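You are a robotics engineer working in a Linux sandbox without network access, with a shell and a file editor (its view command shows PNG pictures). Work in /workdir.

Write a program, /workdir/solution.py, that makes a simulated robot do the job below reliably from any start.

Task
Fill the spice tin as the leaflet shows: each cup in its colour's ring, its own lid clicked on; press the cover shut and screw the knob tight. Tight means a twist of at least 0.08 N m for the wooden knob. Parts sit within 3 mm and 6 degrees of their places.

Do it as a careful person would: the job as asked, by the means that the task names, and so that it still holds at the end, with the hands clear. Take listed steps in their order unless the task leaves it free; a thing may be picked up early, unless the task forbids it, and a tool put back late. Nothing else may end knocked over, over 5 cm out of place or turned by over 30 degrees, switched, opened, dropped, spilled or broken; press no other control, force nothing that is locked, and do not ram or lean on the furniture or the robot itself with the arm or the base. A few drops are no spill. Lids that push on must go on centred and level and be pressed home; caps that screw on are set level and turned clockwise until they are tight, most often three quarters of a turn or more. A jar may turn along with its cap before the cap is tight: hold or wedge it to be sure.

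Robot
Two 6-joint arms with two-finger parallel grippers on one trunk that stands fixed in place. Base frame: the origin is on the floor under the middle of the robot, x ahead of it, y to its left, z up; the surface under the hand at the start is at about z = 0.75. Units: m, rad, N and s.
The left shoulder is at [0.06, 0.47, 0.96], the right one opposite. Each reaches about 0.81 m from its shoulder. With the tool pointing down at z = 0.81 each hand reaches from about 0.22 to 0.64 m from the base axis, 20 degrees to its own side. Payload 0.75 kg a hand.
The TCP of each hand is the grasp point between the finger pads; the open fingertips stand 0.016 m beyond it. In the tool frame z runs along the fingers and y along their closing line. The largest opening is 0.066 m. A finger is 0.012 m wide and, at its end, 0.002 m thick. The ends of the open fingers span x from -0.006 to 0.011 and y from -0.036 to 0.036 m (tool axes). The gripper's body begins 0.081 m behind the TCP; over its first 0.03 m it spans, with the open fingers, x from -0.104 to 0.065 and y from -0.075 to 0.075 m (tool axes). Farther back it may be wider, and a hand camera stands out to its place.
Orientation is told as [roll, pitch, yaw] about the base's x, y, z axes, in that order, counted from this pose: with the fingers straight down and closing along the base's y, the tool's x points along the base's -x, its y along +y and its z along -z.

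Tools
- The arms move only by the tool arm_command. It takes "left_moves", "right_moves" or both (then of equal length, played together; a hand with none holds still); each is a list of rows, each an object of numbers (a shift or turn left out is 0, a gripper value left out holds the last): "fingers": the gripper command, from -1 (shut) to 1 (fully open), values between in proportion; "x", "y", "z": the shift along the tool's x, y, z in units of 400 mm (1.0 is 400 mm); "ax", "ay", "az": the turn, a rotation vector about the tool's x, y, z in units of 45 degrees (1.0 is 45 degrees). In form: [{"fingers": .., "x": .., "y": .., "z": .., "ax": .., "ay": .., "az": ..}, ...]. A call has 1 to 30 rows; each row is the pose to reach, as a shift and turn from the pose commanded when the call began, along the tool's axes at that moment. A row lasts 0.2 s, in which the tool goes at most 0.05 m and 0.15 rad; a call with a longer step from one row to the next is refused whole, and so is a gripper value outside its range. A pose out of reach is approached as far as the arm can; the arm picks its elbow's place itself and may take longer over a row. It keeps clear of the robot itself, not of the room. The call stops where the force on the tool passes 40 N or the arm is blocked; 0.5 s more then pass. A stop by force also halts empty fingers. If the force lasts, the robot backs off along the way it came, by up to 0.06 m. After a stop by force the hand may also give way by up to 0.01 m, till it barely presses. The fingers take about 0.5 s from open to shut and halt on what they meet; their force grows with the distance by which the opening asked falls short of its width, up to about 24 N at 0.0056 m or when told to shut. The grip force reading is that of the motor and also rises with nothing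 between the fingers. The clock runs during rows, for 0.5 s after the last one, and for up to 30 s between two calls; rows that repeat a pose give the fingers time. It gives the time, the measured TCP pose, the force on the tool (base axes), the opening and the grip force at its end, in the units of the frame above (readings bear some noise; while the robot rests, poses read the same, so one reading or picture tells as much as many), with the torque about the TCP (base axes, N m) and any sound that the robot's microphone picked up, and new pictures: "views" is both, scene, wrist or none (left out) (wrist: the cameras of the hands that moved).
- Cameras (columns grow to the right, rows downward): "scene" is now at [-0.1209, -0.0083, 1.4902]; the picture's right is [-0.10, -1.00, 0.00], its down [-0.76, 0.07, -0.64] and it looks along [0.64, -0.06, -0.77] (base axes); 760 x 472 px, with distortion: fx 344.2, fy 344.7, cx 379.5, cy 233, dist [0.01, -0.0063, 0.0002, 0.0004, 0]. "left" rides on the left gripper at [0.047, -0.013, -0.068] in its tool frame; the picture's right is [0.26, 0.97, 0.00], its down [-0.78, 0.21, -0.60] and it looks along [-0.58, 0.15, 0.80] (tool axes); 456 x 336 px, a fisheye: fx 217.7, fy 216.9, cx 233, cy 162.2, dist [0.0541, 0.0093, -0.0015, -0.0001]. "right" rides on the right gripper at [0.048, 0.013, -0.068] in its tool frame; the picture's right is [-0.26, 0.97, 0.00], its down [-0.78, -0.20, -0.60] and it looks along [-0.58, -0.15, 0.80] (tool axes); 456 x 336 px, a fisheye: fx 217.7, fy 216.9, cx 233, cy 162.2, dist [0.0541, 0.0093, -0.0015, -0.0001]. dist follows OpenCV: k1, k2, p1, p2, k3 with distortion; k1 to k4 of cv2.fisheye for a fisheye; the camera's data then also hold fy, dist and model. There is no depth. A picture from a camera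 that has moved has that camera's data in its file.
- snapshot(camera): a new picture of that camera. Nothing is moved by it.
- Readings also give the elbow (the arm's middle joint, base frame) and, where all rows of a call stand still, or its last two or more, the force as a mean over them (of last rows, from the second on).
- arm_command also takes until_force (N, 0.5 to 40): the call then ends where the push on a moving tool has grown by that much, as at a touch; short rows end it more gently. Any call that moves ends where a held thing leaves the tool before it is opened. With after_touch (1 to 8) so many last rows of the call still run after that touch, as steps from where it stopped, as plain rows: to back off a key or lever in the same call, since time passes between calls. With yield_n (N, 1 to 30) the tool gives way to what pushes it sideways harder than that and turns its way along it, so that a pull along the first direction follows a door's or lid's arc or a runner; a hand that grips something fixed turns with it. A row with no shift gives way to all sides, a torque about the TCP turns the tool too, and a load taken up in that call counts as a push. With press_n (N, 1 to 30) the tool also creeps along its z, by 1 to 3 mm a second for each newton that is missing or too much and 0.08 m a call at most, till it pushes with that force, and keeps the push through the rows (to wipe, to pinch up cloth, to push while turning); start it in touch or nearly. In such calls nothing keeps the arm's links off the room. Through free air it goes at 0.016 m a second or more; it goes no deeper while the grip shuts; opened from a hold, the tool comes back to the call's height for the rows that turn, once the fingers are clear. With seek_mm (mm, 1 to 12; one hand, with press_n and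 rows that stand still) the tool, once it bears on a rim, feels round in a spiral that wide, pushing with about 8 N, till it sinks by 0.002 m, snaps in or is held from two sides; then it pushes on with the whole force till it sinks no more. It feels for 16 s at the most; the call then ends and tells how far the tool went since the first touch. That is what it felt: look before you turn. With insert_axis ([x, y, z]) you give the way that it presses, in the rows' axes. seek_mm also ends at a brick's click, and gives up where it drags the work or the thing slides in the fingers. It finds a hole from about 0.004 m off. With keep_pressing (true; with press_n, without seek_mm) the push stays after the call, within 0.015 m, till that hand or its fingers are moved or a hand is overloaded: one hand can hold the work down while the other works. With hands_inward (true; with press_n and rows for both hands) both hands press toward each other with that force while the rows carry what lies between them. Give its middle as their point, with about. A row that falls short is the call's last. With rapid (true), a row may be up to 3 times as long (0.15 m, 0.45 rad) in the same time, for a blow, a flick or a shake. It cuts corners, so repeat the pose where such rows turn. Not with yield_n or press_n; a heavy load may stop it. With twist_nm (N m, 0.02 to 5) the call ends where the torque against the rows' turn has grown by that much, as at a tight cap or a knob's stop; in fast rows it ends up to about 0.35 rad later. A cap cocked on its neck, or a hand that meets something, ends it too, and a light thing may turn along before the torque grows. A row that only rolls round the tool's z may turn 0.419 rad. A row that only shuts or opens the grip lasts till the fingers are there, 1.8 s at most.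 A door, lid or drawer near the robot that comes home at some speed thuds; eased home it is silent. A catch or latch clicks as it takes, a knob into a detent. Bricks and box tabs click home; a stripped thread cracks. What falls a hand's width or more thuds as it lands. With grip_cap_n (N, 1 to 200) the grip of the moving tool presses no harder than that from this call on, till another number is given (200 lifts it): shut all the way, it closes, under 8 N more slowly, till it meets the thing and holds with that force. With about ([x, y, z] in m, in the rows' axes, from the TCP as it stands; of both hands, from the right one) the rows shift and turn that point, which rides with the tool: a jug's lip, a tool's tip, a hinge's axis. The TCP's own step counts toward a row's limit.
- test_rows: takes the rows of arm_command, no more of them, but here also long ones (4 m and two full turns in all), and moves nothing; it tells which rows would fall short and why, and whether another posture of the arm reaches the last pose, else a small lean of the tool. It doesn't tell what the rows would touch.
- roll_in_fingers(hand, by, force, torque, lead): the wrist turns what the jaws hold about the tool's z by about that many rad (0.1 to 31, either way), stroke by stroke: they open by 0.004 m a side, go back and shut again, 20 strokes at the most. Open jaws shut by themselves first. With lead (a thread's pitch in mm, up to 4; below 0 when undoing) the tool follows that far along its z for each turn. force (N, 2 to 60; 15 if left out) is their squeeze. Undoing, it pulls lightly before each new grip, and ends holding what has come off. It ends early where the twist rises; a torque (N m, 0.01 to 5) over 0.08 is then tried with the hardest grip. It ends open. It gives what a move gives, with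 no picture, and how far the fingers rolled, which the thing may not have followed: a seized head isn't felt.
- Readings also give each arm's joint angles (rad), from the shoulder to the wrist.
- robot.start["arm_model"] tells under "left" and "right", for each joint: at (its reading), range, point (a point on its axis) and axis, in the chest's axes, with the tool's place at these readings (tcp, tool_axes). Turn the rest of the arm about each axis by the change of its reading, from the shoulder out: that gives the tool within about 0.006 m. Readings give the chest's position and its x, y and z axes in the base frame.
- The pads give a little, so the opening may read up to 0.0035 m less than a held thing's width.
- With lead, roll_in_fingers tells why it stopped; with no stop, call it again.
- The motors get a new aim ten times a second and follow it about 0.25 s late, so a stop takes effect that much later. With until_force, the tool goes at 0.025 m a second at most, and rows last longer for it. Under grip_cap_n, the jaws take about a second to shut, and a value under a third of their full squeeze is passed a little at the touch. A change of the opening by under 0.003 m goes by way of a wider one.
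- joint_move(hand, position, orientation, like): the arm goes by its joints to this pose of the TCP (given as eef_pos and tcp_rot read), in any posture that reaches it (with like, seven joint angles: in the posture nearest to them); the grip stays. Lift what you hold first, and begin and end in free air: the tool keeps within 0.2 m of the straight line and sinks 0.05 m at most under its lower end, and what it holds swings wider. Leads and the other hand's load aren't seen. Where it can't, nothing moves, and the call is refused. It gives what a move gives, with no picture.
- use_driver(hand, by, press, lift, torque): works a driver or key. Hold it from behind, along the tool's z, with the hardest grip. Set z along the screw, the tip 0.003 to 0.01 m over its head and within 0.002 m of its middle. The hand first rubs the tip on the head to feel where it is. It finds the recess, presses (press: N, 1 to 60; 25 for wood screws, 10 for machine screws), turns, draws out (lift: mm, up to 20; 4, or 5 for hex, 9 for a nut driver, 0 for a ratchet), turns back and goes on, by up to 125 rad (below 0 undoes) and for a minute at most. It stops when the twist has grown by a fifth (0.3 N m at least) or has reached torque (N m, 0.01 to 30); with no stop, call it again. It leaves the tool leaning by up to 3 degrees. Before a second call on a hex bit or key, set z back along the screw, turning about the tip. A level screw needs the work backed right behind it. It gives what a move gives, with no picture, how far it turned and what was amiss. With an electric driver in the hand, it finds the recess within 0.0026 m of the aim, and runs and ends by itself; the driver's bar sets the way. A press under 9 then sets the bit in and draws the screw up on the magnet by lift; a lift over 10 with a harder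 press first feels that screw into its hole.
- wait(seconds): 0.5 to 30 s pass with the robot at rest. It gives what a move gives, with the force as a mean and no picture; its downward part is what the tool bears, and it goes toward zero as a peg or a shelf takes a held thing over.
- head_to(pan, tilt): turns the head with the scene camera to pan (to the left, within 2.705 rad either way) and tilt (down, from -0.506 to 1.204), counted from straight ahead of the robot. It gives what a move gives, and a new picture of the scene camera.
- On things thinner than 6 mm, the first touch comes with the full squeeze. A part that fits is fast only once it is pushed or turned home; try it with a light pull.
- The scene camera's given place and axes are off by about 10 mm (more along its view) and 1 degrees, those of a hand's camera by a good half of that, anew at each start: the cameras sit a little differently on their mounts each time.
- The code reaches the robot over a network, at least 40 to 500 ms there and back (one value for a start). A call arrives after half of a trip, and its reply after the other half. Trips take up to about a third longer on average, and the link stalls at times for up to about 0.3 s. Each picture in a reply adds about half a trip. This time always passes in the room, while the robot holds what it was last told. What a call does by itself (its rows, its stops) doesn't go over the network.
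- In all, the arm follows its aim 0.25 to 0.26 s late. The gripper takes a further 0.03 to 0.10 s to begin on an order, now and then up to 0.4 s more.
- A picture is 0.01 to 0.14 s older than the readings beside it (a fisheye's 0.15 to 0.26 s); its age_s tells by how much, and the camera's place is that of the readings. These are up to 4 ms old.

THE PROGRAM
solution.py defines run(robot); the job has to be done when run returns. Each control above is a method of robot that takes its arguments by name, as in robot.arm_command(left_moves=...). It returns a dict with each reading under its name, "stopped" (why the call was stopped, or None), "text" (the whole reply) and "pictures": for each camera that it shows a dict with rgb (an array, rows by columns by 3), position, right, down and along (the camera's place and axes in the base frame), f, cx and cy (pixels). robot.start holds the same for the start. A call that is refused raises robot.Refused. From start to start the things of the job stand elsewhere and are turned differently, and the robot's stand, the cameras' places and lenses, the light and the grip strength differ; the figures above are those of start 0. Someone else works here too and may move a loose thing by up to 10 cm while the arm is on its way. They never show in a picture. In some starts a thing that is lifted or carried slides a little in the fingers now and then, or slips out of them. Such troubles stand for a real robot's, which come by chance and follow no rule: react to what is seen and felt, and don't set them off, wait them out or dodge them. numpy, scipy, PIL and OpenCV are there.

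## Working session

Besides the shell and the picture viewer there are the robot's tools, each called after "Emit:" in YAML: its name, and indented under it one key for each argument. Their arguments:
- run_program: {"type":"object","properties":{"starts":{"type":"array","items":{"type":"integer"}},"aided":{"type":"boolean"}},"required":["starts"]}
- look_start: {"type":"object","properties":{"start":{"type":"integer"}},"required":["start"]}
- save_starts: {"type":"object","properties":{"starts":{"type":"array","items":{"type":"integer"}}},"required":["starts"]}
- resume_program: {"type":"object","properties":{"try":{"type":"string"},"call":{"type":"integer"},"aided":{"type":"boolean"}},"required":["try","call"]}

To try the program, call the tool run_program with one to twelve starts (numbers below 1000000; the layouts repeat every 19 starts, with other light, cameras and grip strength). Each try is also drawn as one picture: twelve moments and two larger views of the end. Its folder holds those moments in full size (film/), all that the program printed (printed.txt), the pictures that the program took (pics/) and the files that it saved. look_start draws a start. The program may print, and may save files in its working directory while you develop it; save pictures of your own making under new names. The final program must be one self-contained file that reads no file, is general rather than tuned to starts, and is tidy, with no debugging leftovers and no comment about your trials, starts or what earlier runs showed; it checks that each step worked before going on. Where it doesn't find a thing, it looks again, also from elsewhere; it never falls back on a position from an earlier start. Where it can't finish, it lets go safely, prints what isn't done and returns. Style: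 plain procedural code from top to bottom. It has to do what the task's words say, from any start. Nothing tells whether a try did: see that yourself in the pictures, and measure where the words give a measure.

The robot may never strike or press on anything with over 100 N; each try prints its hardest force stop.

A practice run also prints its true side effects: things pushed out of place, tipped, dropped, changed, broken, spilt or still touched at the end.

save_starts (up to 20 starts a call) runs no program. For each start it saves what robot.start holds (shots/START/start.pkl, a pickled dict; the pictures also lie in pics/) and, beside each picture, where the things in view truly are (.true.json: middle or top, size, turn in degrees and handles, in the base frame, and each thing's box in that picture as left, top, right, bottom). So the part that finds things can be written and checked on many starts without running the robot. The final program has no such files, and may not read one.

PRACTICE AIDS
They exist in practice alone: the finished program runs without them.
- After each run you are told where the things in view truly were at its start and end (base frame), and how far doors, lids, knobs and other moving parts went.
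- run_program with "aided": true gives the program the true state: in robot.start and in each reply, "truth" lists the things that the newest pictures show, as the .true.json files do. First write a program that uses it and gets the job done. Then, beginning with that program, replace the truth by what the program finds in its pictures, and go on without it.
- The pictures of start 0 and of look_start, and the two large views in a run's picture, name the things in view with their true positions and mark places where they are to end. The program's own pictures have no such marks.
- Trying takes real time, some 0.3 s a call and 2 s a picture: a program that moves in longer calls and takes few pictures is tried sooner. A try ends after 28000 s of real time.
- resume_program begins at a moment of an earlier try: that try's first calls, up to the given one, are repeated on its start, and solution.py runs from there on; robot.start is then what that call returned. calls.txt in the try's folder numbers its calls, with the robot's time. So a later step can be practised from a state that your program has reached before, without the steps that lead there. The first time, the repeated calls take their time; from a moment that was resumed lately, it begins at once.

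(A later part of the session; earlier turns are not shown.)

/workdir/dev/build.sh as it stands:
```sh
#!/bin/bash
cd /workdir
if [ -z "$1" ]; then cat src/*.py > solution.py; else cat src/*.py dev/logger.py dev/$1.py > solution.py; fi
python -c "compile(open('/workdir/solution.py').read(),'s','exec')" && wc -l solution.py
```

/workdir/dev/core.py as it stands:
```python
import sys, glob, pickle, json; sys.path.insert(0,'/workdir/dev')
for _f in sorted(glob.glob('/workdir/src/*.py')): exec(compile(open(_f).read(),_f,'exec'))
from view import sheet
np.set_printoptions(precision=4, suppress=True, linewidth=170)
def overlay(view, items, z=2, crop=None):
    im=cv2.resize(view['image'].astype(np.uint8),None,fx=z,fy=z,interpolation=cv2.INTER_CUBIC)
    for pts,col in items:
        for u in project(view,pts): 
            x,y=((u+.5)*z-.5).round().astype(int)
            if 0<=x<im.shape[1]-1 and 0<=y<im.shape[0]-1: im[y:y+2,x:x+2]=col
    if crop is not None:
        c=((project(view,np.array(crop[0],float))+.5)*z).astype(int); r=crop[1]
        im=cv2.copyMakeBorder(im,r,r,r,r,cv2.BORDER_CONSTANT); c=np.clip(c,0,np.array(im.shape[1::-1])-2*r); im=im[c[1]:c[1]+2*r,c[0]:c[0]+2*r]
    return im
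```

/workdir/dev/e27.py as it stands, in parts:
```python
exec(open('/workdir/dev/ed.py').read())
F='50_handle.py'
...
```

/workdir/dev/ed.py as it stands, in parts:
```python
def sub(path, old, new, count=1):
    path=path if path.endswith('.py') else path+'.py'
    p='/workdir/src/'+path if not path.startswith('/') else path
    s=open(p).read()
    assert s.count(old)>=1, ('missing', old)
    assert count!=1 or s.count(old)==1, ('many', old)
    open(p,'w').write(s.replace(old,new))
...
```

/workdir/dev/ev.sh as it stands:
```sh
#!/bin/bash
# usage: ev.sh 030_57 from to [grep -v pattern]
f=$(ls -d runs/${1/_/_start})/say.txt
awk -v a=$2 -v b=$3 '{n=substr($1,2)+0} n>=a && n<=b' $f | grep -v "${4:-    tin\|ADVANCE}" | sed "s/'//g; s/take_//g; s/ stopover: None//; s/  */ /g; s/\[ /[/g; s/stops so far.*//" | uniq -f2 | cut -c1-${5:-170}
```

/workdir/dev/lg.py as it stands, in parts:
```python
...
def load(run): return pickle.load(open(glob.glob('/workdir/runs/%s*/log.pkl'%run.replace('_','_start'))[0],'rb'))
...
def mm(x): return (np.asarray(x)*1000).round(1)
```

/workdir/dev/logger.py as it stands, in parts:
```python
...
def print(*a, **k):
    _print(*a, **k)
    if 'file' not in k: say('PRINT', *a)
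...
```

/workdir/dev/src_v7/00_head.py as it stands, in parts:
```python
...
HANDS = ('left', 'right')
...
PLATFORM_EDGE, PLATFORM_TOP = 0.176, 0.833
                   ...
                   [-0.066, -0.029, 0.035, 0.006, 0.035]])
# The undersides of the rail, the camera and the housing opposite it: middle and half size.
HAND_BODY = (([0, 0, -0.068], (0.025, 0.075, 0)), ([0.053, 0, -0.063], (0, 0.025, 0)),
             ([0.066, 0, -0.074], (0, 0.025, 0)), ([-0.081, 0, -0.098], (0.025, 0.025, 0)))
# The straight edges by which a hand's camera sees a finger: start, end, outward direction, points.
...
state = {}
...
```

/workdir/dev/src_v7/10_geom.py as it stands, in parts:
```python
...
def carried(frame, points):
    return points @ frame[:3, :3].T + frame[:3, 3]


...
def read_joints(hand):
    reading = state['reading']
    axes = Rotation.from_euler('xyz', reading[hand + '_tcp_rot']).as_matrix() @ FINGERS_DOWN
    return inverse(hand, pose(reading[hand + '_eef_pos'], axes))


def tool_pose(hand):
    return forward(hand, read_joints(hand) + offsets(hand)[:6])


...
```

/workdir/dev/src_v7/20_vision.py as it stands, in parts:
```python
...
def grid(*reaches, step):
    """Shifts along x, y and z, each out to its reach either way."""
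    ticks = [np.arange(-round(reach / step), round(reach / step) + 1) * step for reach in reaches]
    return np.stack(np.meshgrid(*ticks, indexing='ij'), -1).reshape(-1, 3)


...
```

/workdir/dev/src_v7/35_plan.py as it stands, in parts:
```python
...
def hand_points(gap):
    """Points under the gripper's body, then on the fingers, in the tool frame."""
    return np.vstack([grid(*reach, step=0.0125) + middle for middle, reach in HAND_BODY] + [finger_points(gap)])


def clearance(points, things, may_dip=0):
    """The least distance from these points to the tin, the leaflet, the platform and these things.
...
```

View /workdir/runs/038_start394/film.png

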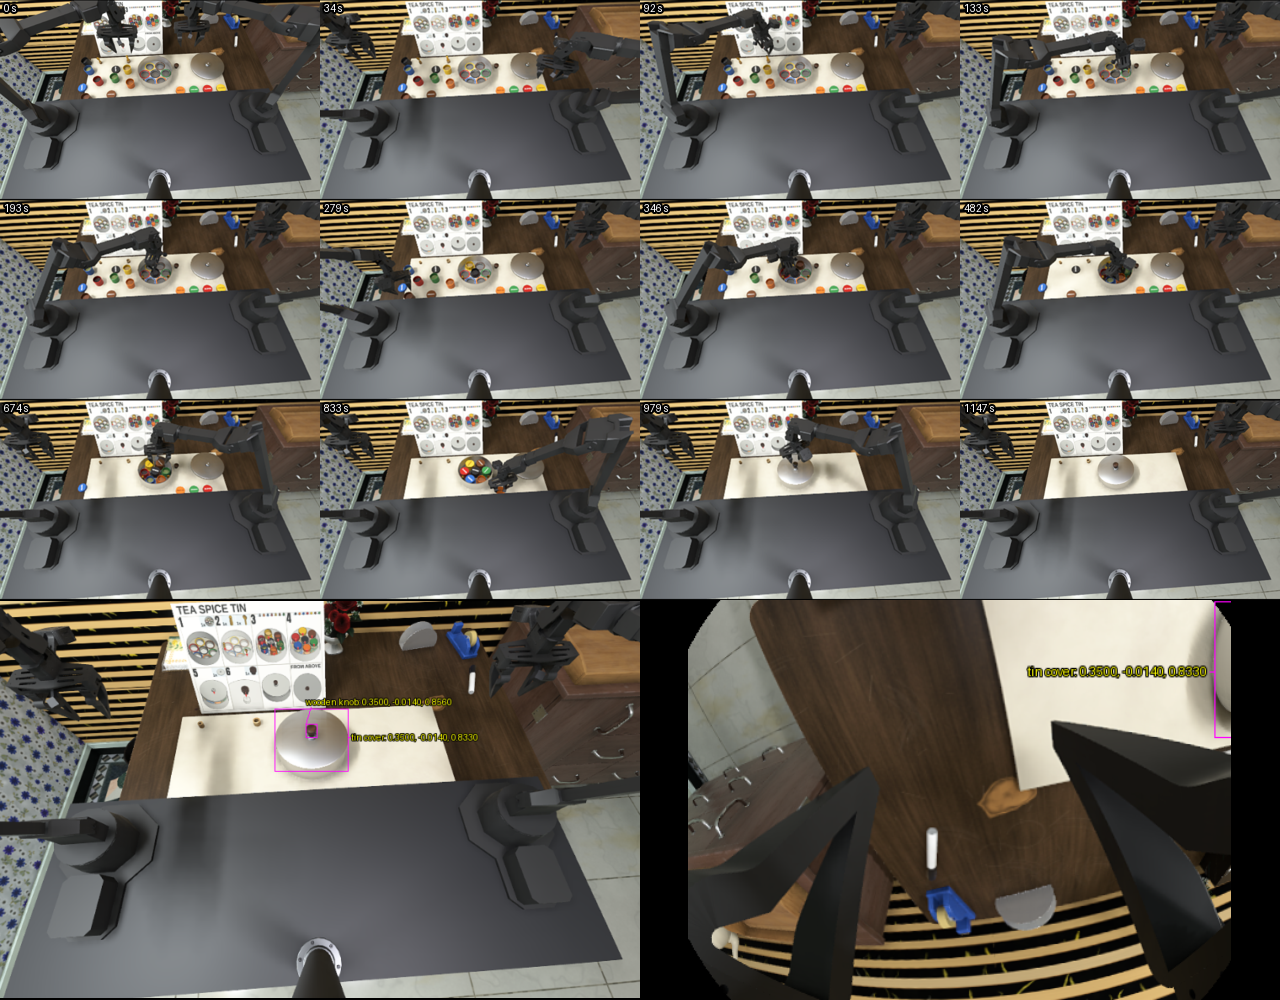

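```bash
cd /workdir; echo 396; dev/ev.sh 038_396 515 665 "    tin" 210; echo; echo 385; dev/ev.sh 038_385 585 750 "    tin" 210
```

```text
396
[518 794] grasped steel-cover tool [385.2 -333.1 788.2] F [-3.32, -1.29, 4.57] T [-0.07, -0.15, 0.02] gap 27.0
[520 795] in hand steel-cover KEPT 0.80/0.63 82 slid [-1.6 -0.9 -0.9 -6.2 10. 0.6] near [-0.6 -0.5 -0.7 -0.7 1.7 0.4] gap 27.0
[520 795] held seat [33. -332. 15.9] tilt [8.9 6.7]
[521 799] travel right [0.344 -0.003 0.865] room 14.3 err [4.2 1.5 1.8 -3.4 -4.1 -3.4]
[522 799] in hand steel-cover KEPT 0.73/0.67 74 slid [1.2 0.9 -0.1 1.6 -4.7 -0.8] gap 27.0
[522 799] held seat [4.4 1.4 21.9] tilt [-4.1 3.5]
[524 800] in hand steel-cover KEPT 0.68/0.65 70 slid [-0.7 0.4 -0.4 -3.6 11.1 -0.4] gap 27.0
[524 800] held seat [3.1 -0.4 9.4] tilt [-4.8 2.7]
[526 802] in hand steel-cover KEPT 0.65/0.69 67 slid [1.1 0.8 -0.2 1. -4.6 -0.7] gap 27.0
[526 802] held seat [0.1 -0.3 11.4] tilt [2.7 -0. ]
[526 802] hover steel-cover [0.1 -0.3 11.4]
[529 804] in hand steel-cover KEPT 0.71/0.71 74 slid [-0.6 0.5 -0.4 -2.6 11.2 -0.5] gap 27.0
[529 804] held seat [-0.1 -0.4 -1.2] tilt [-2.4 1.7]
[529 804] lowered steel-cover [4.3, -1.2] snapped False tool [343.4 -3.3 844.2] F [2.4, 3.4, 4.3] T [-0.13, 0.19, 0.08] gap 27.0
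[531 806] ! arm_command heard: snap
[537 813] ! arm_command stopped in row 2 (right hand): the force on the tool passed its limit at 40 N (the readings are from after the stop); the commanded pose is now the measured one
[539 817] PRESSED steel-cover True
[540 817] SEATED steel-cover 0.84 134 seat [-1.9 -0.8 -0.1] tilt [2.8 12.9] snapped True
[540 817] ADVANCE wooden-knob
[541 821] travel right [0.54 -0.165 0.864] room 30.0 err [0.3 -0.1 -0.9 -3.9 -2.2 -9.3]
[543 825] travel right [0.603 -0.219 0.864] room 46.7 err [0.5 -2.6 -3.3 -5.5 9.5 -3.3]
[545 832] travel right [0.506 -0.096 0.89 ] room 20.8 err [1.3 0.3 -0.9 8.7 -1.8 -4.2]
[546 832] guesses 0.04 60 [0.628 -0.128] 0.0 [0.632 -0.124] 3.1 [0.632 -0.128] 1.4 [0.628 -0.124] 1.4 [0.632 -0.128] 1.4
[546 832] EXAMINED wooden-knob [0.628 -0.127 0.765] True 0.75 [0.626 -0.129 0.75 ] tilt 0.00
[546 832] PLAN wooden-knob {hand: right, lean: 0.5, cost: 0.86, yaw: 0.79, leave_yaw: 2.75,}
[547 840] travel right [0.624 -0.131 0.829] room 9.6 err [-0.5 -2.9 -2. -3.4 0.6 -4.4]
[548 840] locate wooden-knob True 0.84 0.84 0.78 0.80 0.57 0.39 0.80 0.77 moved [2.7 1.4 0. ] tilt [0.2 -0.6]
[552 844] grasped wooden-knob tool [626.3 -130. 780.4] F [-1.8, -0.49, 2.72] T [0.01, -0.09, -0.02] gap 28.1
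[554 846] in hand wooden-knob KEPT 0.75/0.75 46 slid [0.6 0.2 -3.7 -5.9 -3.3 3.3] near [0.6 0.2 -3.7 -6.7 -1. 1.8] gap 28.1
[554 846] held seat [283.8 -126.3 -8.7] tilt [9.8 -4.5]
[555 853] travel right [0.344 -0.004 0.89 ] room 10.2 err [-0.6 -2.2 3.8 2.5 -15.2 1.8]
[556 853] in hand wooden-knob NEW 0.94/0.13 59 slid [1.2 -0. 0.4 3.7 -3.3 -1.8] gap 28.1
[556 853] held seat [-0.9 -3. 22.6] tilt [-14.3 -6. ]
[558 854] in hand wooden-knob KEPT 0.92/0.90 58 slid [0.1 -0. -0.1 0.6 2.2 -0.3] gap 28.1
[558 854] held seat [0.9 0.1 17.3] tilt [-6.4 -0. ]
[562 858] hover wooden-knob [-0. 0.6 17.1]
[568 871] thread started tool [342.6 -2. 917.8] F [-3.1, -4.5, 0.5] T [0.14, 0.05, 0.04] gap 41.4
[568 871] ADVANCE wooden-knob
[570 883] travel right [0.345 -0.004 0.895] room 31.9 err [0. 0.4 3.2 4.1 -7.6 -10.2]
[571 883] locate wooden-knob True 0.83 0.83 0.79 0.72 0.60 0.80 0.80 0.79 moved [-0.7 0.8 0.3] tilt [-0.2 0.1]
[571 883] knob height 5.8 counted 5.5 tool [344.8 -3.3 898.7] F [6.8, 14.3, 0.3] T [-0.01, 0.04, -0.09] gap 44.4
[582 904] locate wooden-knob True 0.82 0.82 0.81 0.82 0.82 0.82 0.82 0.81 moved [-1.2 -0.4 -0.2] tilt [-0.8 -1.1]
[582 904] knob height 4.5 counted 4.7 tool [346.4 -2. 877.8] F [7.5, 10.6, -0.3] T [-0.01, 0.11, -0.08] gap 44.4
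[594 925] locate wooden-knob True 0.81 0.81 0.80 0.80 0.84 0.84 0.83 0.80 moved [-1.4 -0.3 -0.2] tilt [-1.1 -0.6]
[594 925] knob height 3.7 counted 3.9 tool [345.7 -4. 875.7] F [-0.3, 0.1, -3.6] T [0.09, 0.05, -0.06] gap 44.4
[605 950] locate wooden-knob True 0.73 0.73 0.73 0.74 0.71 0.73 0.51 0.76 moved [-1.3 -0.3 -0.1] tilt [-0.5 -0.8]
[605 950] knob height 3.1 counted 3.2 tool [346.4 -1.7 877.5] F [-0.2, 0.5, -2.6] T [-0.01, 0.06, -0.07] gap 44.4
[617 975] locate wooden-knob True 0.71 0.71 0.73 0.73 0.75 0.72 0.47 0.75 moved [-1.4 -0.4 -0.2] tilt [-0.9 -1.5]
[617 975] knob height 2.2 counted 2.4 tool [346.1 -1.3 877. ] F [0.3, 2.8, -2.6] T [0.07, -0.01, -0.07] gap 44.4
[623 980] ! arm_command heard: pop
[631 998] ! arm_command heard: snap
[633 1002] PRESSED steel-cover True
[634 1002] locate wooden-knob True 0.79 0.79 0.79 0.76 0.57 0.79 0.56 0.80 moved [-1.5 -0.6 -0.5] tilt [-0.3 -0.3]
[634 1002] knob height 1.1 counted 1.6 tool [342. -3.4 895.1] F [2.76, 4.34, -2.91] T [-0.01, -0.06, 0.02] gap 65.9
[643 1022] locate wooden-knob True 0.79 0.79 0.76 0.80 0.79 0.78 0.46 0.78 moved [-1.2 -0.4 -0.2] tilt [-0.9 -1. ]
[643 1022] knob height 0.6 counted 0.8 tool [344.9 -2.7 870.8] F [-1.3, -1.6, -3.0] T [-0.01, -0.01, -0.03] gap 44.4
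[648 1032] ! arm_command stopped in row 8 (right hand): the torque grew by the amount asked; the commanded pose is now the measured one
[649 1035] TIGHT? True tool [342.8 -0.3 868.4] F [3.9, 4.4, 12.3] T [-0.09, 0.02, 0.36] gap 28.5
[653 1038] locate wooden-knob True 0.81 0.81 0.54 0.76 0.80 0.83 0.78 0.51 moved [-2. -0. 0.2] tilt [0.2 -0.6]
[653 1038] knob height 0.2 counted 0 tool [341.1 -1.6 886.3] F [0.0, -0.7, -4.3] T [0.1, -0.01, -0.03] gap 44.4
[660 1048] PRESSED steel-cover True
[660 1048] PRINT The tin is filled, shut and screwed tight.
[665 1058] travel right [0.32 -0.47 1. ] room 12.4 err [-2.4 0.2 0.3 -8.7 3.2 -7.8]

385
[586 943] FEEL steel-cover [6.2, 4.5] [1.2 1. 4.5] False tool [452. -66.3 852.4] F [-3.4, -3.9, -1.2] T [0.01, -0.01, 0.06] gap 27.4
[588 944] in hand steel-cover KEPT 0.78/0.69 93 slid [-0.2 0.1 0.1 8.7 2.2 -0.2] gap 27.4
[588 944] held seat [0.6 0.6 -0.3] tilt [-3.5 -1.9]
[588 944] lowered steel-cover [6.2, 4.5, -0.3] snapped False tool [451.3 -66.7 847.6] F [7.0, 7.3, 7.8] T [-0.15, 0.25, 0.06] gap 27.4
[590 945] ! arm_command heard: snap
[596 953] ! arm_command stopped in row 2 (right hand): the force on the tool passed its limit at 40 N (the readings are from after the stop); the commanded pose is now the measured one
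[598 957] PRESSED steel-cover True
[599 957] SEATED steel-cover 0.81 132 seat [0.5 0.6 -0. ] tilt [4.2 1.2] snapped True
[599 957] ADVANCE wooden-knob
[600 964] travel right [0.59 -0.233 0.885] room 29.8 err [0.1 0.5 -2.2 -4.3 2.5 6.7]
[602 968] travel right [0.621 -0.296 0.874] room 47.0 err [0.2 1.3 -1.6 -3.8 -0.3 5.6]
[605 975] travel right [0.575 -0.161 0.86 ] room 34.2 err [2. -0.6 -0.3 9.6 1.1 -3.9]
[606 975] guesses 0.04 60 [0.659 -0.226] 0.0 [0.663 -0.222] 3.1 [0.623 -0.222] 0.0 [0.667 -0.222] 1.4 [0.667 -0.226] 1.4
[606 975] EXAMINED wooden-knob [0.656 -0.22 0.765] True 0.65 [0.664 -0.224 0.779] tilt 3.11
[606 975] PLAN wooden-knob {hand: right, lean: 2.5, cost: 1.88, yaw: 2.09, leave_yaw: 0.0, stopover: (array([0.286, 0.063, 0.774]), 1.6)}
[607 990] travel right [0.659 -0.231 0.819] room 27.4 err [2.4 1.9 0.7 -8.7 -8.4 5.2]
[608 990] locate wooden-knob True 0.57 0.57 moved [0.5 2.4 -0. ] tilt [-33.4 7.2]
[612 996] grasped wooden-knob tool [658.7 -229.4 769.1] F [-3.56, -1.03, 1.98] T [0.0, -0.04, -0.03] gap 28.5
[614 997] in hand wooden-knob KEPT 0.84/0.74 43 slid [0.3 0.4 -2. 12.7 26.8 9.2] near [0.7 0.2 -1.7 9.4 0.3 3.2] gap 28.5
[614 997] held seat [211.8 -156.1 22.3] tilt [-40.4 8.6]
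[616 1008] travel right [0.298 0.063 0.861] room 22.3 err [0.7 0. 2.5 2.5 5.1 -0.3]
[617 1008] in hand wooden-knob NEW 0.84/0.55 32 slid [0.2 0. -1. -7.5 8.3 -5.5] gap 28.5
[617 1008] held seat [-164. 130.3 13.2] tilt [999.9 4.3]
[624 1017] set down tool [298.7 62.6 829.6] F [1.4, 5.4, -4.8] T [0.13, -0.03, 0.05] gap 43.7
[624 1017] ADVANCE wooden-knob
[624 1017] PLAN wooden-knob {hand: left, lean: 1.0, cost: 1.71, yaw: 1.83, leave_yaw: -0.39, stopover: (array([0.301, -0.117, 0.759]), 0.0)}
[625 1028] travel right [0.32 -0.47 1. ] room 24.0 err [-2.9 0.1 1.8 0.2 0.3 6.4]
[626 1033] travel left [0.313 0.065 0.832] room 39.7 err [-1.1 1.4 -2.1 3.5 3.9 -5.6]
[627 1033] locate wooden-knob True 0.77 0.77 moved [4.1 -2.9 1. ] tilt [999.1 15.1]
[631 1039] grasped wooden-knob tool [315.5 64.5 778.9] F [-2.09, 2.27, 1.85] T [-0.14, -0.02, 0.08] gap 28.5
[633 1040] in hand wooden-knob KEPT 0.86/0.76 43 slid [0.8 0.2 -2.6 -7.2 -19.3 10.8] near [0.9 -0.1 -2.5 -5.4 -1. 3.2] gap 28.5
[633 1040] held seat [-160. 128.4 11.1] tilt [999.2 1.7]
[634 1046] travel left [0.297 -0.115 0.863] room 23.4 err [-0.1 1. 2.3 -3.1 8.7 1.8]
[635 1046] in hand wooden-knob KEPT 0.86/0.89 31 slid [-0.1 0. -0.7 -0.4 -35.6 0.8] gap 28.5
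[635 1046] held seat [-149.4 -49.8 -2.2] tilt [10.6 3.4]
[639 1051] ! arm_command the left wrist leant on something, up to 6 N
[640 1052] ! arm_command the left wrist leant on something, up to 5 N
[642 1055] set down tool [297. -118.8 840.2] F [2.2, -10.4, -5.0] T [-0.1, 0.01, -0.08] gap 43.7
[642 1055] ADVANCE wooden-knob
[642 1055] PLAN wooden-knob {hand: right, lean: 0.0, cost: 0.01, yaw: 2.88, leave_yaw: 2.62,}
[644 1064] travel left [0.32 0.47 1. ] room 20.8 err [-6. 0.8 2.5 3.1 -1.6 7.1]
[645 1068] travel right [0.303 -0.117 0.839] room 37.6 err [-3.2 0.4 -1.5 -5.2 2. 6.9]
[646 1068] locate wooden-knob True 0.78 0.78 0.76 0.79 0.78 0.79 0.63 0.60 moved [0.2 -0.9 0. ] tilt [0.3 -0. ]
[649 1072] grasped wooden-knob tool [302.5 -118.8 788.6] F [-1.69, -1.4, 3.48] T [0.03, 0.1, 0.03] gap 28.5
[651 1074] in hand wooden-knob KEPT 0.87/0.87 54 slid [0.2 0.1 -1.4 -0.9 6. 0. ] near [0.1 0.1 -1.4 -1.8 1.7 -0. ] gap 28.5
[651 1074] held seat [-151. -54.8 -5.8] tilt [11.6 10.6]
[652 1080] travel right [0.448 -0.065 0.892] room 14.3 err [0.2 2.4 1.5 3.1 2.3 1.5]
[653 1080] in hand wooden-knob KEPT 0.81/0.82 50 slid [-0.2 0.1 0.3 -4.3 3.2 0.1] gap 28.5
[653 1080] held seat [-0.1 2.8 21.6] tilt [2. -1.9]
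[655 1081] in hand wooden-knob KEPT 0.82/0.81 51 slid [0. 0.1 -0. -4.1 4.1 0.1] gap 28.5
[655 1081] held seat [1.9 1.4 14.7] tilt [-3. -2.6]
[659 1085] hover wooden-knob [0. 0.1 14.6]
[665 1100] thread started tool [449. -68.8 927.8] F [-1.9, -1.5, -5.2] T [0.03, -0.1, -0.01] gap 41.4
[665 1100] ADVANCE wooden-knob
[668 1114] travel right [0.451 -0.067 0.897] room 32.3 err [1.1 0.5 -0.9 0.2 -4.4 -8.4]
[669 1114] locate wooden-knob True 0.75 0.75 0.74 0.55 0.58 0.78 0.78 0.78 moved [0.5 0.3 -0.4] tilt [-0.9 -0.8]
[669 1114] knob height 5.1 counted 5.5 tool [451.6 -66. 895.8] F [1.2, 1.5, 2.4] T [-0.04, 0.08, -0.09] gap 44.0
[680 1141] locate wooden-knob True 0.78 0.78 0.78 0.76 0.77 0.79 0.56 0.79 moved [0.6 0.3 -0.3] tilt [-1.4 -0.1]
[680 1141] knob height 4.5 counted 4.7 tool [451.1 -67.3 876.4] F [10.5, 12.0, -0.7] T [-0.02, 0.08, -0.05] gap 43.7
[688 1159] locate wooden-knob True 0.70 0.70 0.70 0.71 0.74 0.75 0.39 0.71 moved [0.5 0.5 -0.2] tilt [-1. 0.1]
[688 1159] knob height 3.7 counted 3.9 tool [449.5 -69.2 874.2] F [-1.5, -1.3, -2.7] T [0.02, -0.11, -0.05] gap 44.4
[696 1176] locate wooden-knob True 0.76 0.76 0.77 0.75 0.74 0.77 0.53 0.75 moved [1.1 0.8 -0.3] tilt [-0.7 0. ]
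[696 1176] knob height 2.9 counted 3.2 tool [449.8 -67.9 876.3] F [-0.6, 0.5, -2.8] T [0.06, -0.02, -0.08] gap 44.4
[708 1200] locate wooden-knob True 0.77 0.77 0.75 0.74 0.77 0.78 0.46 0.76 moved [0.9 0.5 -0.5] tilt [-0.5 -0.1]
[708 1200] knob height 1.9 counted 2.4 tool [452.8 -67.8 874.6] F [6.4, 6.2, 0.7] T [-0.02, 0.11, -0.07] gap 44.4
[718 1220] locate wooden-knob True 0.72 0.72 0.73 0.71 0.73 0.77 0.77 0.74 moved [0.8 0.5 -0.3] tilt [-0.9 -0.6]
[718 1220] knob height 1.3 counted 1.6 tool [449.7 -68. 879.4] F [6.1, 6.3, -1.0] T [-0.09, -0.01, -0.04] gap 44.4
[728 1242] locate wooden-knob True 0.78 0.78 0.75 0.79 0.80 0.80 0.74 0.80 moved [0.8 0.4 -0.2] tilt [-1.3 -0.2]
[728 1242] knob height 0.6 counted 0.8 tool [448.5 -70.8 874.1] F [4.6, 4.3, -2.1] T [0.11, -0.01, -0.03] gap 44.4
[735 1258] TIGHT? True tool [448.6 -71.1 867.7] F [-0.3, -0.7, 5.9] T [0.05, 0.05, 0.29] gap 28.5
[739 1261] locate wooden-knob True 0.67 0.67 0.66 0.66 0.48 0.65 0.67 0.51 moved [0.3 0.4 0.4] tilt [-0.1 -0.7]
[739 1261] knob height 0.4 counted 0 tool [448.5 -70.6 888.9] F [5.2, 5.8, -2.1] T [-0.05, 0.11, -0.09] gap 43.7
[746 1270] PRESSED steel-cover True
[746 1270] PRINT The tin is filled, shut and screwed tight.
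```

```bash
cd /workdir; grep -l "leant" runs/*/say.txt; grep -h "leant" runs/*/say.txt | cut -c1-150 | head -20; cat dev/lg.py; cat dev/osh.py; cat dev/res.sh; python dev/osh.py 038_385 606 608 614 617 627 635
```

```text
runs/038_start385/say.txt
[639 1051]    ! arm_command the left wrist leant on something, up to 6 N
[640 1052]    ! arm_command the left wrist leant on something, up to 5 N
[641 1053]    ! arm_command the left wrist leant on something, up to 5 N
exec(open('/workdir/dev/core.py').read())
def load(run): return pickle.load(open(glob.glob('/workdir/runs/%s*/log.pkl'%run.replace('_','_start'))[0],'rb'))
def at(L,n):
    """restore the state before call n (a snapshot) and give its view"""
    import copy
    state.update(unsure=set(),failed=[],missed=[],bumped=False,setbacks=0,on_stud=False); state.update(copy.deepcopy(L[n][3])); state['reading']=[e[2] for e in L[:n] if 'left_eef_pos' in e[2]][-1]
    h=L[n][1]['camera']
    if h=='scene': p=L[n][2]['pictures'][h]; return make_view(p,given_frame(p))
    q=read_joints(h); v=make_view(L[n][2]['pictures'][h],camera_pose(h,q),h,q,state['reading'][h+'_finger_gap']); v['white']=state['white'].get(h); return v
def gam(v,g=.6): return dict(v,image=255*(v['image']/255)**g)
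def mm(x): return (np.asarray(x)*1000).round(1)
import sys,glob,cv2; sys.path.insert(0,'/workdir/dev')
from view import sheet
ims=[]
for a in sys.argv[1:]:
    if '_' in a: d=glob.glob('/workdir/runs/%s'%a.replace('_','_start'))[0]
    else: ims.append(cv2.imread('%s/o%04d.jpg'%(d,int(a)))[:,:,::-1])
sheet(ims,2 if len(ims)<5 else 3,0.7 if len(ims)<5 else 0.5)
#!/bin/bash
# usage: res.sh run call 'python statements' [limit]
cat > /workdir/dev/res.py <<EOF
def rest(upto=None):
    for part in PARTS:
        persist(' '.join(part), lambda: advance(part), lambda: part in state['placed'])
        if part == upto: return
def run(robot):
    try:
        state.update(snaps=0, missed=[], bumped=False); resume(robot, '$1', $2); LIMIT[0] = state['reading']['clock'] + ${4:-900}
$(echo "$3" | sed 's/^/        /')
    except OutOfTime:
        say('OUT OF TIME')
    except Setback as s:
        print('SETBACK', s)
    except Exception:
        import traceback; say('CRASH', traceback.format_exc()); raise
    finally:
        dump()
EOF
/workdir/dev/build.sh res
```

View /workdir/pics/a.png

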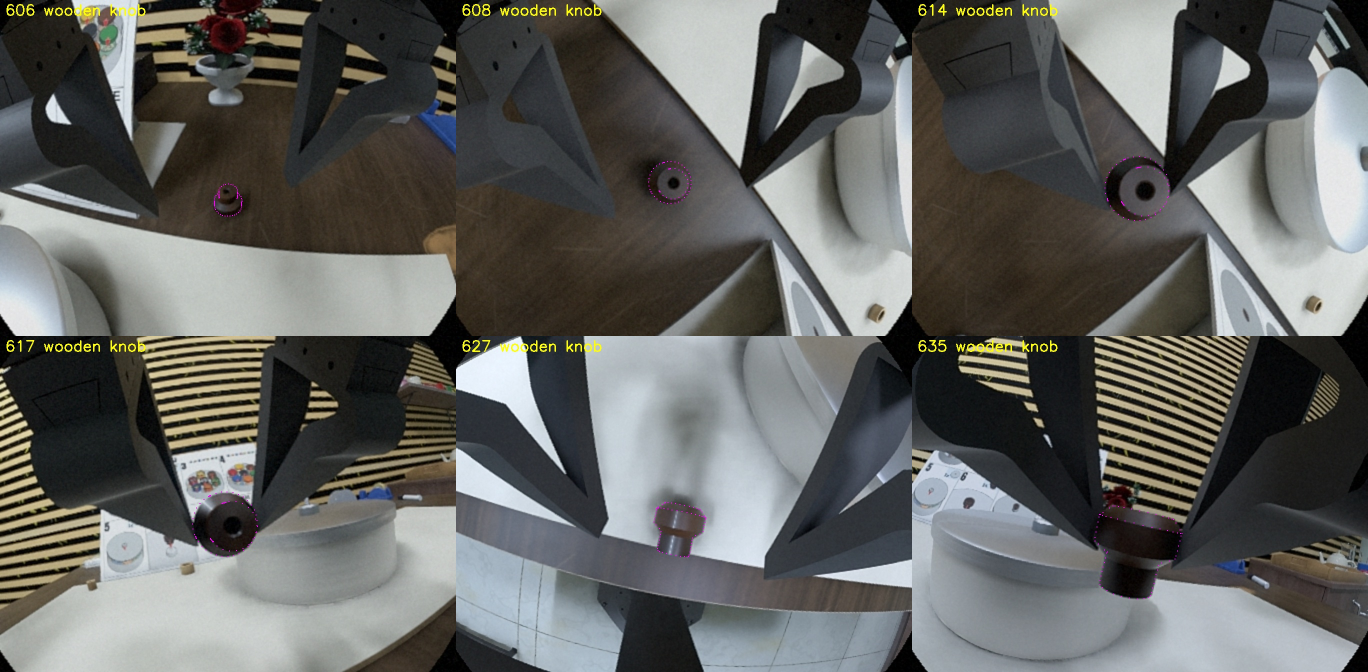

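```bash
cd /workdir; cat > dev/q20.py <<'EOF'
exec(open('/workdir/dev/lg.py').read())
import copy
L=load('038_385')
for n in range(635,643):
    state.update(copy.deepcopy(L[n][3])); 
    if 'left_eef_pos' not in L[n][2]: continue
    state['reading']=L[n][2]
    t=tool_pose('left')
    print(n, 'tool',mm(t[:3,3]),'z',t[:3,2].round(2),'x',t[:3,0].round(2),'y',t[:3,1].round(2),'wrist',mm(t[:3,3]-0.2*t[:3,2]),'elbow',L[n][2]['left_elbow'],'q',read_joints('left').round(2))
    for m,r in HAND_BODY[3:]: print('    housing',mm(carried(t,np.array(m,float))), 'clear', mm(clearance(carried(t,hand_points(0.044)),{})))
EOF
python dev/q20.py; grep -n "leant" -B3 -A3 runs/038_start385/calls.txt | head; ls runs/038_start385/film
```

```text
636 tool [ 295.8 -116.   791.4] z [ 0.77 -0.33 -0.54] x [-0.51  0.2  -0.84] y [ 0.38  0.92 -0.01] wrist [141.1 -51.  900.2] elbow [0.111, 0.1911, 1.074] q [-1.39  0.99  1.21  1.29  0.88 -1.99]
    housing [ 261.  -100.3  912.7] clear 17.6
637 tool [ 296.2 -115.7  787.2] z [ 0.78 -0.32 -0.54] x [-0.5   0.2  -0.84] y [ 0.38  0.92 -0.01] wrist [140.8 -50.8 895. ] elbow [0.111, 0.1901, 1.0709] q [-1.39  1.    1.2   1.3   0.88 -2.  ]
    housing [ 260.6 -100.1  908.2] clear 18.1
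638 tool [ 296.6 -116.5  788.1] z [ 0.78 -0.33 -0.53] x [-0.5   0.2  -0.84] y [ 0.38  0.92 -0.01] wrist [140.8 -51.1 895. ] elbow [0.111, 0.1901, 1.0709] q [-1.39  1.    1.2   1.31  0.88 -2.  ]
    housing [ 260.5 -100.6  908.9] clear 18.6
639 tool [ 296.6 -116.6  788.2] z [ 0.78 -0.33 -0.53] x [-0.5   0.2  -0.85] y [ 0.38  0.92 -0.01] wrist [140.7 -51.3 895.1] elbow [0.111, 0.1901, 1.0709] q [-1.39  1.    1.2   1.3   0.88 -2.01]
    housing [ 260.5 -100.5  909. ] clear 18.6
640 tool [ 296.9 -116.3  788.6] z [ 0.78 -0.33 -0.53] x [-0.49  0.2  -0.85] y [ 0.38  0.93 -0.01] wrist [140.6 -51.2 895. ] elbow [0.1109, 0.1889, 1.071] q [-1.39  1.    1.2   1.31  0.89 -2.01]
    housing [ 260.4 -100.3  909.3] clear 18.9
641 tool [ 297.2 -116.9  788.4] z [ 0.78 -0.33 -0.53] x [-0.49  0.2  -0.85] y [ 0.38  0.92 -0.01] wrist [140.9 -51.7 894.8] elbow [0.1109, 0.1889, 1.071] q [-1.39  1.01  1.2   1.31  0.89 -2.  ]
    housing [ 260.7 -100.9  909.1] clear 19.2
642 tool [ 297.  -118.8  840.2] z [ 0.78 -0.33 -0.53] x [-0.49  0.2  -0.85] y [ 0.39  0.92 -0.01] wrist [140.6 -51.8 945.2] elbow [0.1089, 0.2029, 1.1001] q [-1.39  0.9   1.22  1.25  0.9  -1.91]
    housing [ 259.9 -101.8  960.6] clear 19.3
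00_0s.png
01_35s.png
02_97s.png
03_141s.png
04_201s.png
05_282s.png
06_440s.png
07_615s.png
08_808s.png
09_944s.png
10_1106s.png
11_1282s.png
```

```bash
cd /workdir; cat > dev/q21.py <<'EOF'
exec(open('/workdir/dev/lg.py').read())
import copy
pts=grid(0,0.025,0.0125,step=0.0125)+[0.072,0,-0.19]
for d in sorted(glob.glob('/workdir/runs/03[58]_*/log.pkl')):
    L=pickle.load(open(d,'rb')); out=[]
    for n,e in enumerate(L[1:-1],1):
        if 'left_eef_pos' not in e[2] or e[0]!='arm_command': continue
        state.update(e[3]); state['reading']=e[2]
        for h in HANDS:
            t=tool_pose(h); p=carried(t,pts)
            c=np.maximum(p[:,0]-PLATFORM_EDGE,p[:,2]-PLATFORM_TOP).min()
            out.append((c,n,h,t))
    c,n,h,t=min(out,key=lambda o:o[0])
    print(d[14:26],mm(c),n,h,'wrist',mm(t[:3,3]-0.2*t[:3,2]),'z',t[:3,2].round(2), 'leant' in L[n][2]['text'])
    del L
EOF
python dev/q21.py
```

```text
035_start190 81.6 387 left wrist [199.2 147.5 978.1] z [ 0.59  0.25 -0.77] False
035_start191 118.2 223 left wrist [253.9 160.7 993.9] z [ 0.27  0.11 -0.96] False
035_start192 73.4 198 right wrist [283.7  78.2 965.4] z [ 0.22  0.52 -0.83] False
035_start193 28.7 528 right wrist [156.   87.7 929.5] z [ 0.7   0.21 -0.69] False
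035_start195 73.7 425 left wrist [225.5 -59.7 958.5] z [ 0.35  0.26 -0.9 ] False
035_start196 76.2 406 right wrist [295.6  56.5 952.6] z [ 0.18  0.44 -0.88] False
035_start197 92.8 300 right wrist [ 287.8 -481.5  968.7] z [ 0.    0.3  -0.95] False
035_start198 65.1 378 left wrist [190.2 156.4 952.3] z [ 0.44  0.18 -0.88] False
035_start199 89.3 121 right wrist [261.5  63.8 977.2] z [ 0.42  0.25 -0.87] False
035_start200 73.7 425 right wrist [275.7   1.5 966. ] z [ 0.55  0.15 -0.82] False
035_start201 131.2 133 left wrist [ 282.8  104.2 1031.9] z [ 0.69 -0.05 -0.73] False
035_start205 44.0 602 right wrist [215.9 -22.1 941.1] z [ 0.64  0.1  -0.76] False
038_start380 92.5 444 right wrist [ 307.9 -301.4  968.1] z [ 0.07 -0.29 -0.95] False
038_start384 93.1 318 left wrist [324.3 243.3 969.1] z [ 0.18  0.24 -0.95] False
038_start385 -11.3 641 left wrist [140.9 -51.7 894.8] z [ 0.78 -0.33 -0.53] True
038_start386 105.7 436 left wrist [286.1  36.1 974.5] z [ 0.09 -0.16 -0.98] False
038_start391 111.7 269 right wrist [ 287.  -482.4  999.2] z [-0.01  0.48 -0.88] False
038_start392 84.1 125 left wrist [281.1 -20.4 974.6] z [ 0.32 -0.43 -0.85] False
038_start393 93.7 383 right wrist [ 274.  -254.2  969.8] z [ 0.15 -0.26 -0.95] False
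038_start394 92.4 216 left wrist [247.4 181.9 979.7] z [ 0.42  0.24 -0.88] False
038_start395 40.1 623 right wrist [216.9 -21.7 937.4] z [ 0.65  0.09 -0.76] False
038_start396 116.0 373 left wrist [299.4 435.2 972.8] z [ 0.09 -0.07 -0.99] False
038_start397 26.2 516 right wrist [164.8  62.5 926.8] z [ 0.67  0.27 -0.69] False
038_start398 92.0 79 right wrist [254.   23.5 984.5] z [ 0.49  0.28 -0.83] False
```

```bash
cd /workdir; cat > /tmp/e.py <<'EOF'
exec(open('/workdir/dev/ed.py').read())
sub('00_head','''# The undersides of the rail, the camera and the housing opposite it: middle and half size.
HAND_BODY = (([0, 0, -0.068], (0.025, 0.075, 0)), ([0.053, 0, -0.063], (0, 0.025, 0)),
             ([0.066, 0, -0.074], (0, 0.025, 0)), ([-0.081, 0, -0.098], (0.025, 0.025, 0)))''',
'''# The undersides of the rail, the camera, the housing opposite it and the wrist: middle and half size.
HAND_BODY = (([0, 0, -0.068], (0.025, 0.075, 0)), ([0.053, 0, -0.063], (0, 0.025, 0)), ([0.066, 0, -0.074], (0, 0.025, 0)),
             ([-0.081, 0, -0.098], (0.025, 0.025, 0)), ([0.072, 0, -0.19], (0, 0.025, 0.0125)))''')
EOF
cat dev/ed.py; python /tmp/e.py; cat src/25_things.py; sed -n 80,125p dev/logger.py
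```

```text
def sub(path, old, new, count=1):
    path=path if path.endswith('.py') else path+'.py'
    p='/workdir/src/'+path if not path.startswith('/') else path
    s=open(p).read()
    assert s.count(old)>=1, ('missing', old)
    assert count!=1 or s.count(old)==1, ('many', old)
    open(p,'w').write(s.replace(old,new))
def redef(path, name, new):
    import re
    p='/workdir/src/'+path+('' if path.endswith('.py') else '.py'); s=open(p).read()
    m=re.search(r'^def %s\(.*?(?=^def |^# ----|\Z)'%name, s, re.S|re.M)
    assert m, name
    tail='' if m.end()==len(s) else '\n\n'
    open(p,'w').write(s[:m.start()]+(new.strip('\n')+'\n'+tail if new else '')+s[m.end():])


# ---------------------------------------------------------------- finding things

def bowl_outline(eye):
    rows = lathe(np.array(BOWL) / 1000, np.linalg.solve(BOWL_AXES, eye - BOWL_MIDDLE), 'brass')
    rows = np.hstack([rows[:, :3] @ BOWL_AXES.T + BOWL_MIDDLE, rows[:, 3:6] @ BOWL_AXES.T,
                      rows[:, 6:9] @ np.linalg.inv(BOWL_AXES), rows[:, 9:]])
    return rows[rows[:, 2] > 0.032]


def sleeve_outline(kind, eye):
    inner, outer, height = SLEEVE[kind]
    rows = np.vstack([lathe([(outer, 0), (outer, height)], eye, creases=[1]), circle(inner, height)])
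    return rows[~blocked(rows[:, :3], eye, np.eye(4), PROFILE[kind][0][0] / 1000, 0, SIZE[kind][1])]


def shape_of(part, in_hand=False, in_sleeve=False):
    """The part's outline as a function of the eye's place in its frame."""
    colour, kind = part
    tint = None if part == KNOB or in_hand and colour != 'brass' else colour

    def outline(eye):
        rows = lathe(np.array(PROFILE[kind]) / 1000, eye, tint, CREASES[kind])
        if kind == 'cup':
            mouth = circle(CUP_INNER, SIZE[kind][1])
            rows = np.vstack([rows, mouth[mouth[:, 6:9] @ unit(eye - SIZE[kind][1] * UP) > -0.15]])
        if kind == 'spoon':
            rows = np.vstack([rows, bowl_outline(eye)])
        return np.vstack([rows[rows[:, 2] > SLEEVE[kind][2]], sleeve_outline(kind, eye)]) if in_sleeve else rows
    return outline


def body_points(kind, frame):
    if kind == 'cover':
        return corners_of(frame, SIZE[kind][0], 0, SIZE[kind][1])
    profile = np.array(PROFILE[kind] + [(3.5, 57)] * (kind == 'spoon')) / 1000
    return carried(frame, np.vstack([radius * spokes(24) + z * UP for radius, z in profile]))


def middle_of(kind, frame):
    return carried(frame, SIZE[kind][1] / 2 * UP)


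def resting(kind, place, axes):
    """The part turned like this, with its middle over this place and its lowest point on it."""
    frame = pose(place - axes @ (SIZE[kind][1] / 2 * UP), axes)
    return raised(frame, place[2] - body_points(kind, frame)[:, 2].min())


def likeness(view, part):
    """From 0 to 1, how much each pixel has the part's colour."""
    colour, kind = part
    if colour == 'steel':
        return np.ones(view['image'].shape[:2], np.float32)
    seen, paint = np.log((view['image'] + 8) / view['white']), np.log(np.add(PAINT[colour], 8) / 200)
    chroma, wanted = seen[..., ::2] - seen[..., 1:2], paint[::2] - paint[1]
    strength = np.linalg.norm(wanted)
    along, across = chroma @ unit(wanted) - 0.9 * strength, chroma @ (unit(wanted)[::-1] * [1, -1])
    shade = seen.max(-1) - paint.max() + (0.45 if kind == 'cup' else 0)
    unlike = (along / (0.08 + 0.3 * strength)) ** 2 + (across / (0.08 + 0.07 * strength)) ** 2 + (shade / 0.4) ** 2
    return np.exp(-unlike * (0.15 if part == KNOB else 0.5)).astype(np.float32)


def paint_out(view, points):
    hull = cv2.convexHull(project(view, points).round().astype(np.int32))
    cv2.fillConvexPoly(clear_pixels(view), hull, 0)


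def corners_of(frame, radius, z0, z1):
    return carried(frame, np.vstack([radius * spokes(24) + z * UP for z in (z0, z1)]))


def upright(kind):
    """The axes of a part that stands as the kit is laid out: the spoon's bowl broad across the mat's y."""
    return mat_pose()[:3, :3] @ about('z', -np.pi / 2 if kind == 'spoon' else 0)


def attitudes(kind):
    """The ways in which a part may have come to rest."""
    if kind in ('lid', 'cover'):
        return [upright(kind)]
    turns = [about('z', yaw) for yaw in np.radians(np.arange(0, 360, 20))]
    lying = [axes @ about('y', 1.4 if kind == 'knob' else np.pi / 2) @ about('z', np.pi / 2) for axes in turns]
    standing = [axes @ upright(kind) for axes in (turns[::2] if kind == 'spoon' else turns[:1])]
    return standing + lying + [about('y', np.pi)] * (kind == 'knob')


def beyond_mat(local):
    """How far these points of the mat's frame lie outside the mat."""
    return np.maximum(np.abs(local[..., 0] + 0.0075) - 0.1675, np.abs(local[..., 1]) - 0.42)


def ground(local):
    """The height of what a thing stands on at these points of the mat's frame: the mat, or the table round it."""
    return np.interp(beyond_mat(local), [-0.005, 0.02], [MAT_Z, TABLE_Z])


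def table_places():
    """A grid of places on the table, and which of them neither the leaflet nor the platform takes."""
    local = np.stack(np.meshgrid(np.arange(-0.192, 0.34, 0.004), np.arange(-0.66, 0.54, 0.004), [0], indexing='ij'), -1)[:, :, 0]
    local[..., 2] = ground(local)
    places = carried(mat_pose(), local)
    return places, (leaflet_distance(local) > -0.005) & (places[..., 0] > PLATFORM_EDGE - 0.02)


def leaflet_distance(local):
    """From points in the mat's frame to the leaflet that leans back behind the mat."""
    x, y, z = np.moveaxis(local, -1, 0)
    return np.max([0.94 * (0.165 - x) + 0.34 * (z - TABLE_Z), np.abs(y - 0.15) - 0.22, z - 0.26], axis=0)


def off_centre(places):
    """How far these places lie from the tin's axis."""
    return np.linalg.norm((places - tin_pose()[:3, 3])[..., :2], axis=-1)


def apart_from(places, part, others):
    """Which places leave this part clear of the others, given as {part: pose}."""
    free = np.ones(places.shape[:-1], bool)
    for other, frame in others.items():
        if other[1] != 'sleeve' and other != part:
            free &= (np.linalg.norm((places - middle_of(other[1], frame))[..., :2], axis=-1)
                     > SIZE[part[1]][0] + SIZE[other[1]][0] - 0.012)
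    return free


def beside_tin(places, kind):
    return off_centre(places) > TIN_OUTER + SIZE[kind][0] - 0.008


def place_scores(view, part, axes, places):
    """How well the picture shows the part resting at each of these places, turned like this."""
    like, scores, (radius, height) = likeness(view, part), np.zeros(len(places)), SIZE[part[1]]
    stance, eye = resting(part[1], np.zeros(3), axes), view['frame'][:3, 3]
    lowest = 0.02 if part[0] == 'brass' and tilt_of(stance) < 0.6 else -1
    body = carried(stance, np.vstack([0.6 * radius * spokes(5) + z * height * UP for z in (0.5, 0.8)]))
    pixels = project(view, places[:, None] + body)
    likely = np.flatnonzero((sample(like, pixels) * sample(clear_pixels(view), pixels)).mean(1) > 0.12)
    cells = np.unique((places[likely] / (0.2 * (eye[2] - tin_pose()[2, 3]) + 0.015)).round(), axis=0, return_inverse=True)[1].ravel()
    for cell in np.unique(cells):
        chosen = likely[cells == cell]
        middle = places[chosen].mean(0)
        frame = pose(middle) @ stance
        blur = 0.6 if not view['fisheye'] else 1.0 if np.linalg.norm(middle - eye) > 0.21 else 1.5
        rows = shape_of(part)(carried(np.linalg.inv(frame), eye))
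        scores[chosen] = outline_scores(view, rows[rows[:, 2] > lowest], frame, places[chosen] - middle, blur, like)
    return scores


def without(view, things, tin=True):
    """The picture with the robot's platform, these things and the tin left out."""
    view = dict(view, clear=clear_pixels(view).copy())
    if tin:
        paint_out(view, corners_of(tin_pose(), TIN_OUTER + 0.002, MAT_Z, RIM_Z))
    for y in np.arange(-0.8, 0.8, 0.05):
        paint_out(view, grid(0.03, 0.03, 0, step=0.03) + [PLATFORM_EDGE - 0.025, y, PLATFORM_TOP])
    for (_, kind), frame in things.items():
        paint_out(view, corners_of(frame, SIZE[kind][0], 0, SIZE[kind][1]))
    return view


def joint_scores(views, part, axes, places, wanted):
    """How well the pictures together show the part resting at each wanted place of the grid."""
    total, weights = np.zeros(wanted.shape), np.full(wanted.shape, 1.0)
    body = carried(resting(part[1], np.zeros(3), axes), 0.7 * SIZE[part[1]][0] * spokes(4) + 0.8 * SIZE[part[1]][1] * UP)
    for view in views:
        distance = np.linalg.norm(places - view['frame'][:3, 3], axis=-1)
        chosen = wanted & (distance < (0.45 if view['fisheye'] else 2))
        if chosen.any():
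            weight, scores = np.zeros(wanted.shape), np.zeros(wanted.shape)
            weight[chosen] = sample(clear_pixels(view), project(view, places[chosen][:, None] + body)).mean(1) ** 3
            scores[weight > 0.1] = place_scores(view, part, axes, places[weight > 0.1])
            weight *= (0.25 / np.maximum(distance, 0.15)) ** 2 if view['fisheye'] else 0.7
            total += weight * cv2.GaussianBlur(cv2.dilate(scores, np.ones((3, 3))), (0, 0), 0.6)
            weights += weight
    return total / (weights - 0.7)


def best_place(scores, places):
    return places[np.unravel_index(scores.argmax(), scores.shape)]


def spot_things(views):
    """Where the pictures show the parts standing on the table; the plainest is taken first."""
    places, free = table_places()
    masked, found = [without(view, {}) for view in views], {}
    first = {part: joint_scores(masked, part, upright(part[1]), places, free & beside_tin(places, part[1])) for part in PARTS}
    while first:
        part = max(first, key=lambda part: (first[part] * apart_from(places, part, found)).max())
        rough = first.pop(part) * apart_from(places, part, found)
        scores = joint_scores(masked, part, upright(part[1]), places, rough > max(0.05, 0.4 * rough.max()))
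        if scores.max() > 0.13:
            found[part] = pose(best_place(scores, places), upright(part[1]))
            for view in masked:
                paint_out(view, corners_of(found[part], SIZE[part[1]][0], 0, SIZE[part[1]][1]))
    return found
    say('   in hand', nm(part), 'NONE' if r is None else 'KEPT' if r is not seen[0] else 'NEW', '%.2f/%.2f' % (seen[2], stayed[2]), seen[3], 'slid', mm(change_between(held, np.linalg.inv(tool) @ seen[0])), *(() if settled else ('near', mm(change_between(held, np.linalg.inv(tool) @ stayed[0])))), 'gap', mm(view['gap']))
traced('see_in_hand', _inh, clear_fits)
traced('see_held', lambda r, hand, **k: say('   held', *rel(state['holding'][hand], r)))
def rd(hand):
    r = state['reading']; return 'tool', mm(tool_pose(hand)[:3, 3]), 'F', r.get(hand + '_mean force', r[hand + '_contact_force']), 'T', r[hand + '_wrist_torque'], 'gap', mm(r[hand + '_finger_gap'])
traced('plan_leg', lambda r, part: say(' PLAN', nm(part), r and {k: (round(float(v), 2) if isinstance(v, float) else (v[:3, 3].round(3), round(float(tilt_of(v)), 1)) if k == 'stopover' and v is not None else v) for k, v in r.items()}))
traced('advance', before=lambda part: say('ADVANCE', nm(part)))
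traced('grasp', lambda r, hand, part, *a: say('  grasped', nm(part), *rd(hand)))
TARGET = [None]; STEPS = []
def _hover(r, hand, *a): TARGET[0] = r; STEPS.clear(); say('  hover', nm(state['holding'][hand]), mm(miss_of(hand, r)))
traced('hover', _hover)
traced('follow', lambda r, hand, *a, **k: STEPS.append(float(mm(miss_of(hand, TARGET[0])[2]))) if TARGET[0] is not None and k.get('push') else None)
traced('feel_round', lambda r, hand, target, radius: say('  FEEL', nm(state['holding'][hand]), STEPS, mm(miss_of(hand, TARGET[0])), state['snapped'], *rd(hand)))
traced('correct_by_touch', lambda r, hand, h: say('  TOUCH', mm(h), STEPS))
traced('lower_into_seat', lambda r, hand: say('  lowered', nm(state['holding'][hand]), STEPS, 'snapped', state['snapped'], *rd(hand)))
traced('press_home', lambda r, hand, part: say('  PRESSED', nm(part), state['snapped']))
traced('set_down', lambda r, hand, *a: say('  set down', *rd(hand)))
def _seated(r, hand, part):
    seen, _, share, count, _ = FITS[-1]; shot(LASTVIEW[0], part, seen); say(' SEATED' if r else ' NOT SEATED', nm(part), '%.2f' % share, count, *rel(part, seen), 'snapped', state['snapped'])
traced('see_seated', _seated)
LASTVIEW = [None]
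traced('look', lambda r, hand: LASTVIEW.__setitem__(0, r))
traced('start_thread', lambda r, hand: say('  thread started', *rd(hand)))
traced('knob_height', lambda r, hand, h: say('  knob height', mm(r), 'counted', mm(h), *rd(hand)))
traced('is_tight', lambda r, hand: say('  TIGHT?', r, *rd(hand)))
traced('slide_tin', lambda r, shift: say(' SLID TIN', mm(shift), mm(state['mat'][:3, 3])))
traced('spot_things', lambda r, views: say(' MAP', ' | '.join('%s %s' % (nm(p), mm(r[p][:2, 3] - tin_pose()[:2, 3]).round() if p in r else None) for p in PARTS)))
traced('guesses', lambda r, views, part, near, reach, **k: say('  guesses', reach, len(r), ' '.join('%s %.1f' % (middle_of(part[1], f)[:2].round(3), tilt_of(f)) for f in r[:5])))
_print = print
def print(*a, **k):
    _print(*a, **k)
    if 'file' not in k: say('PRINT', *a)
def resume(robot, run, call):
    L = pickle.load(open('/workdir/runs/%s/log.pkl' % run, 'rb'))
    state.update(L[call + 1][3]); state['reading'] = [e[2] for e in L[:call + 1] if 'left_eef_pos' in e[2]][-1]
    state['robot'] = Logged(robot); LOG[:] = L[:call + 1]
```

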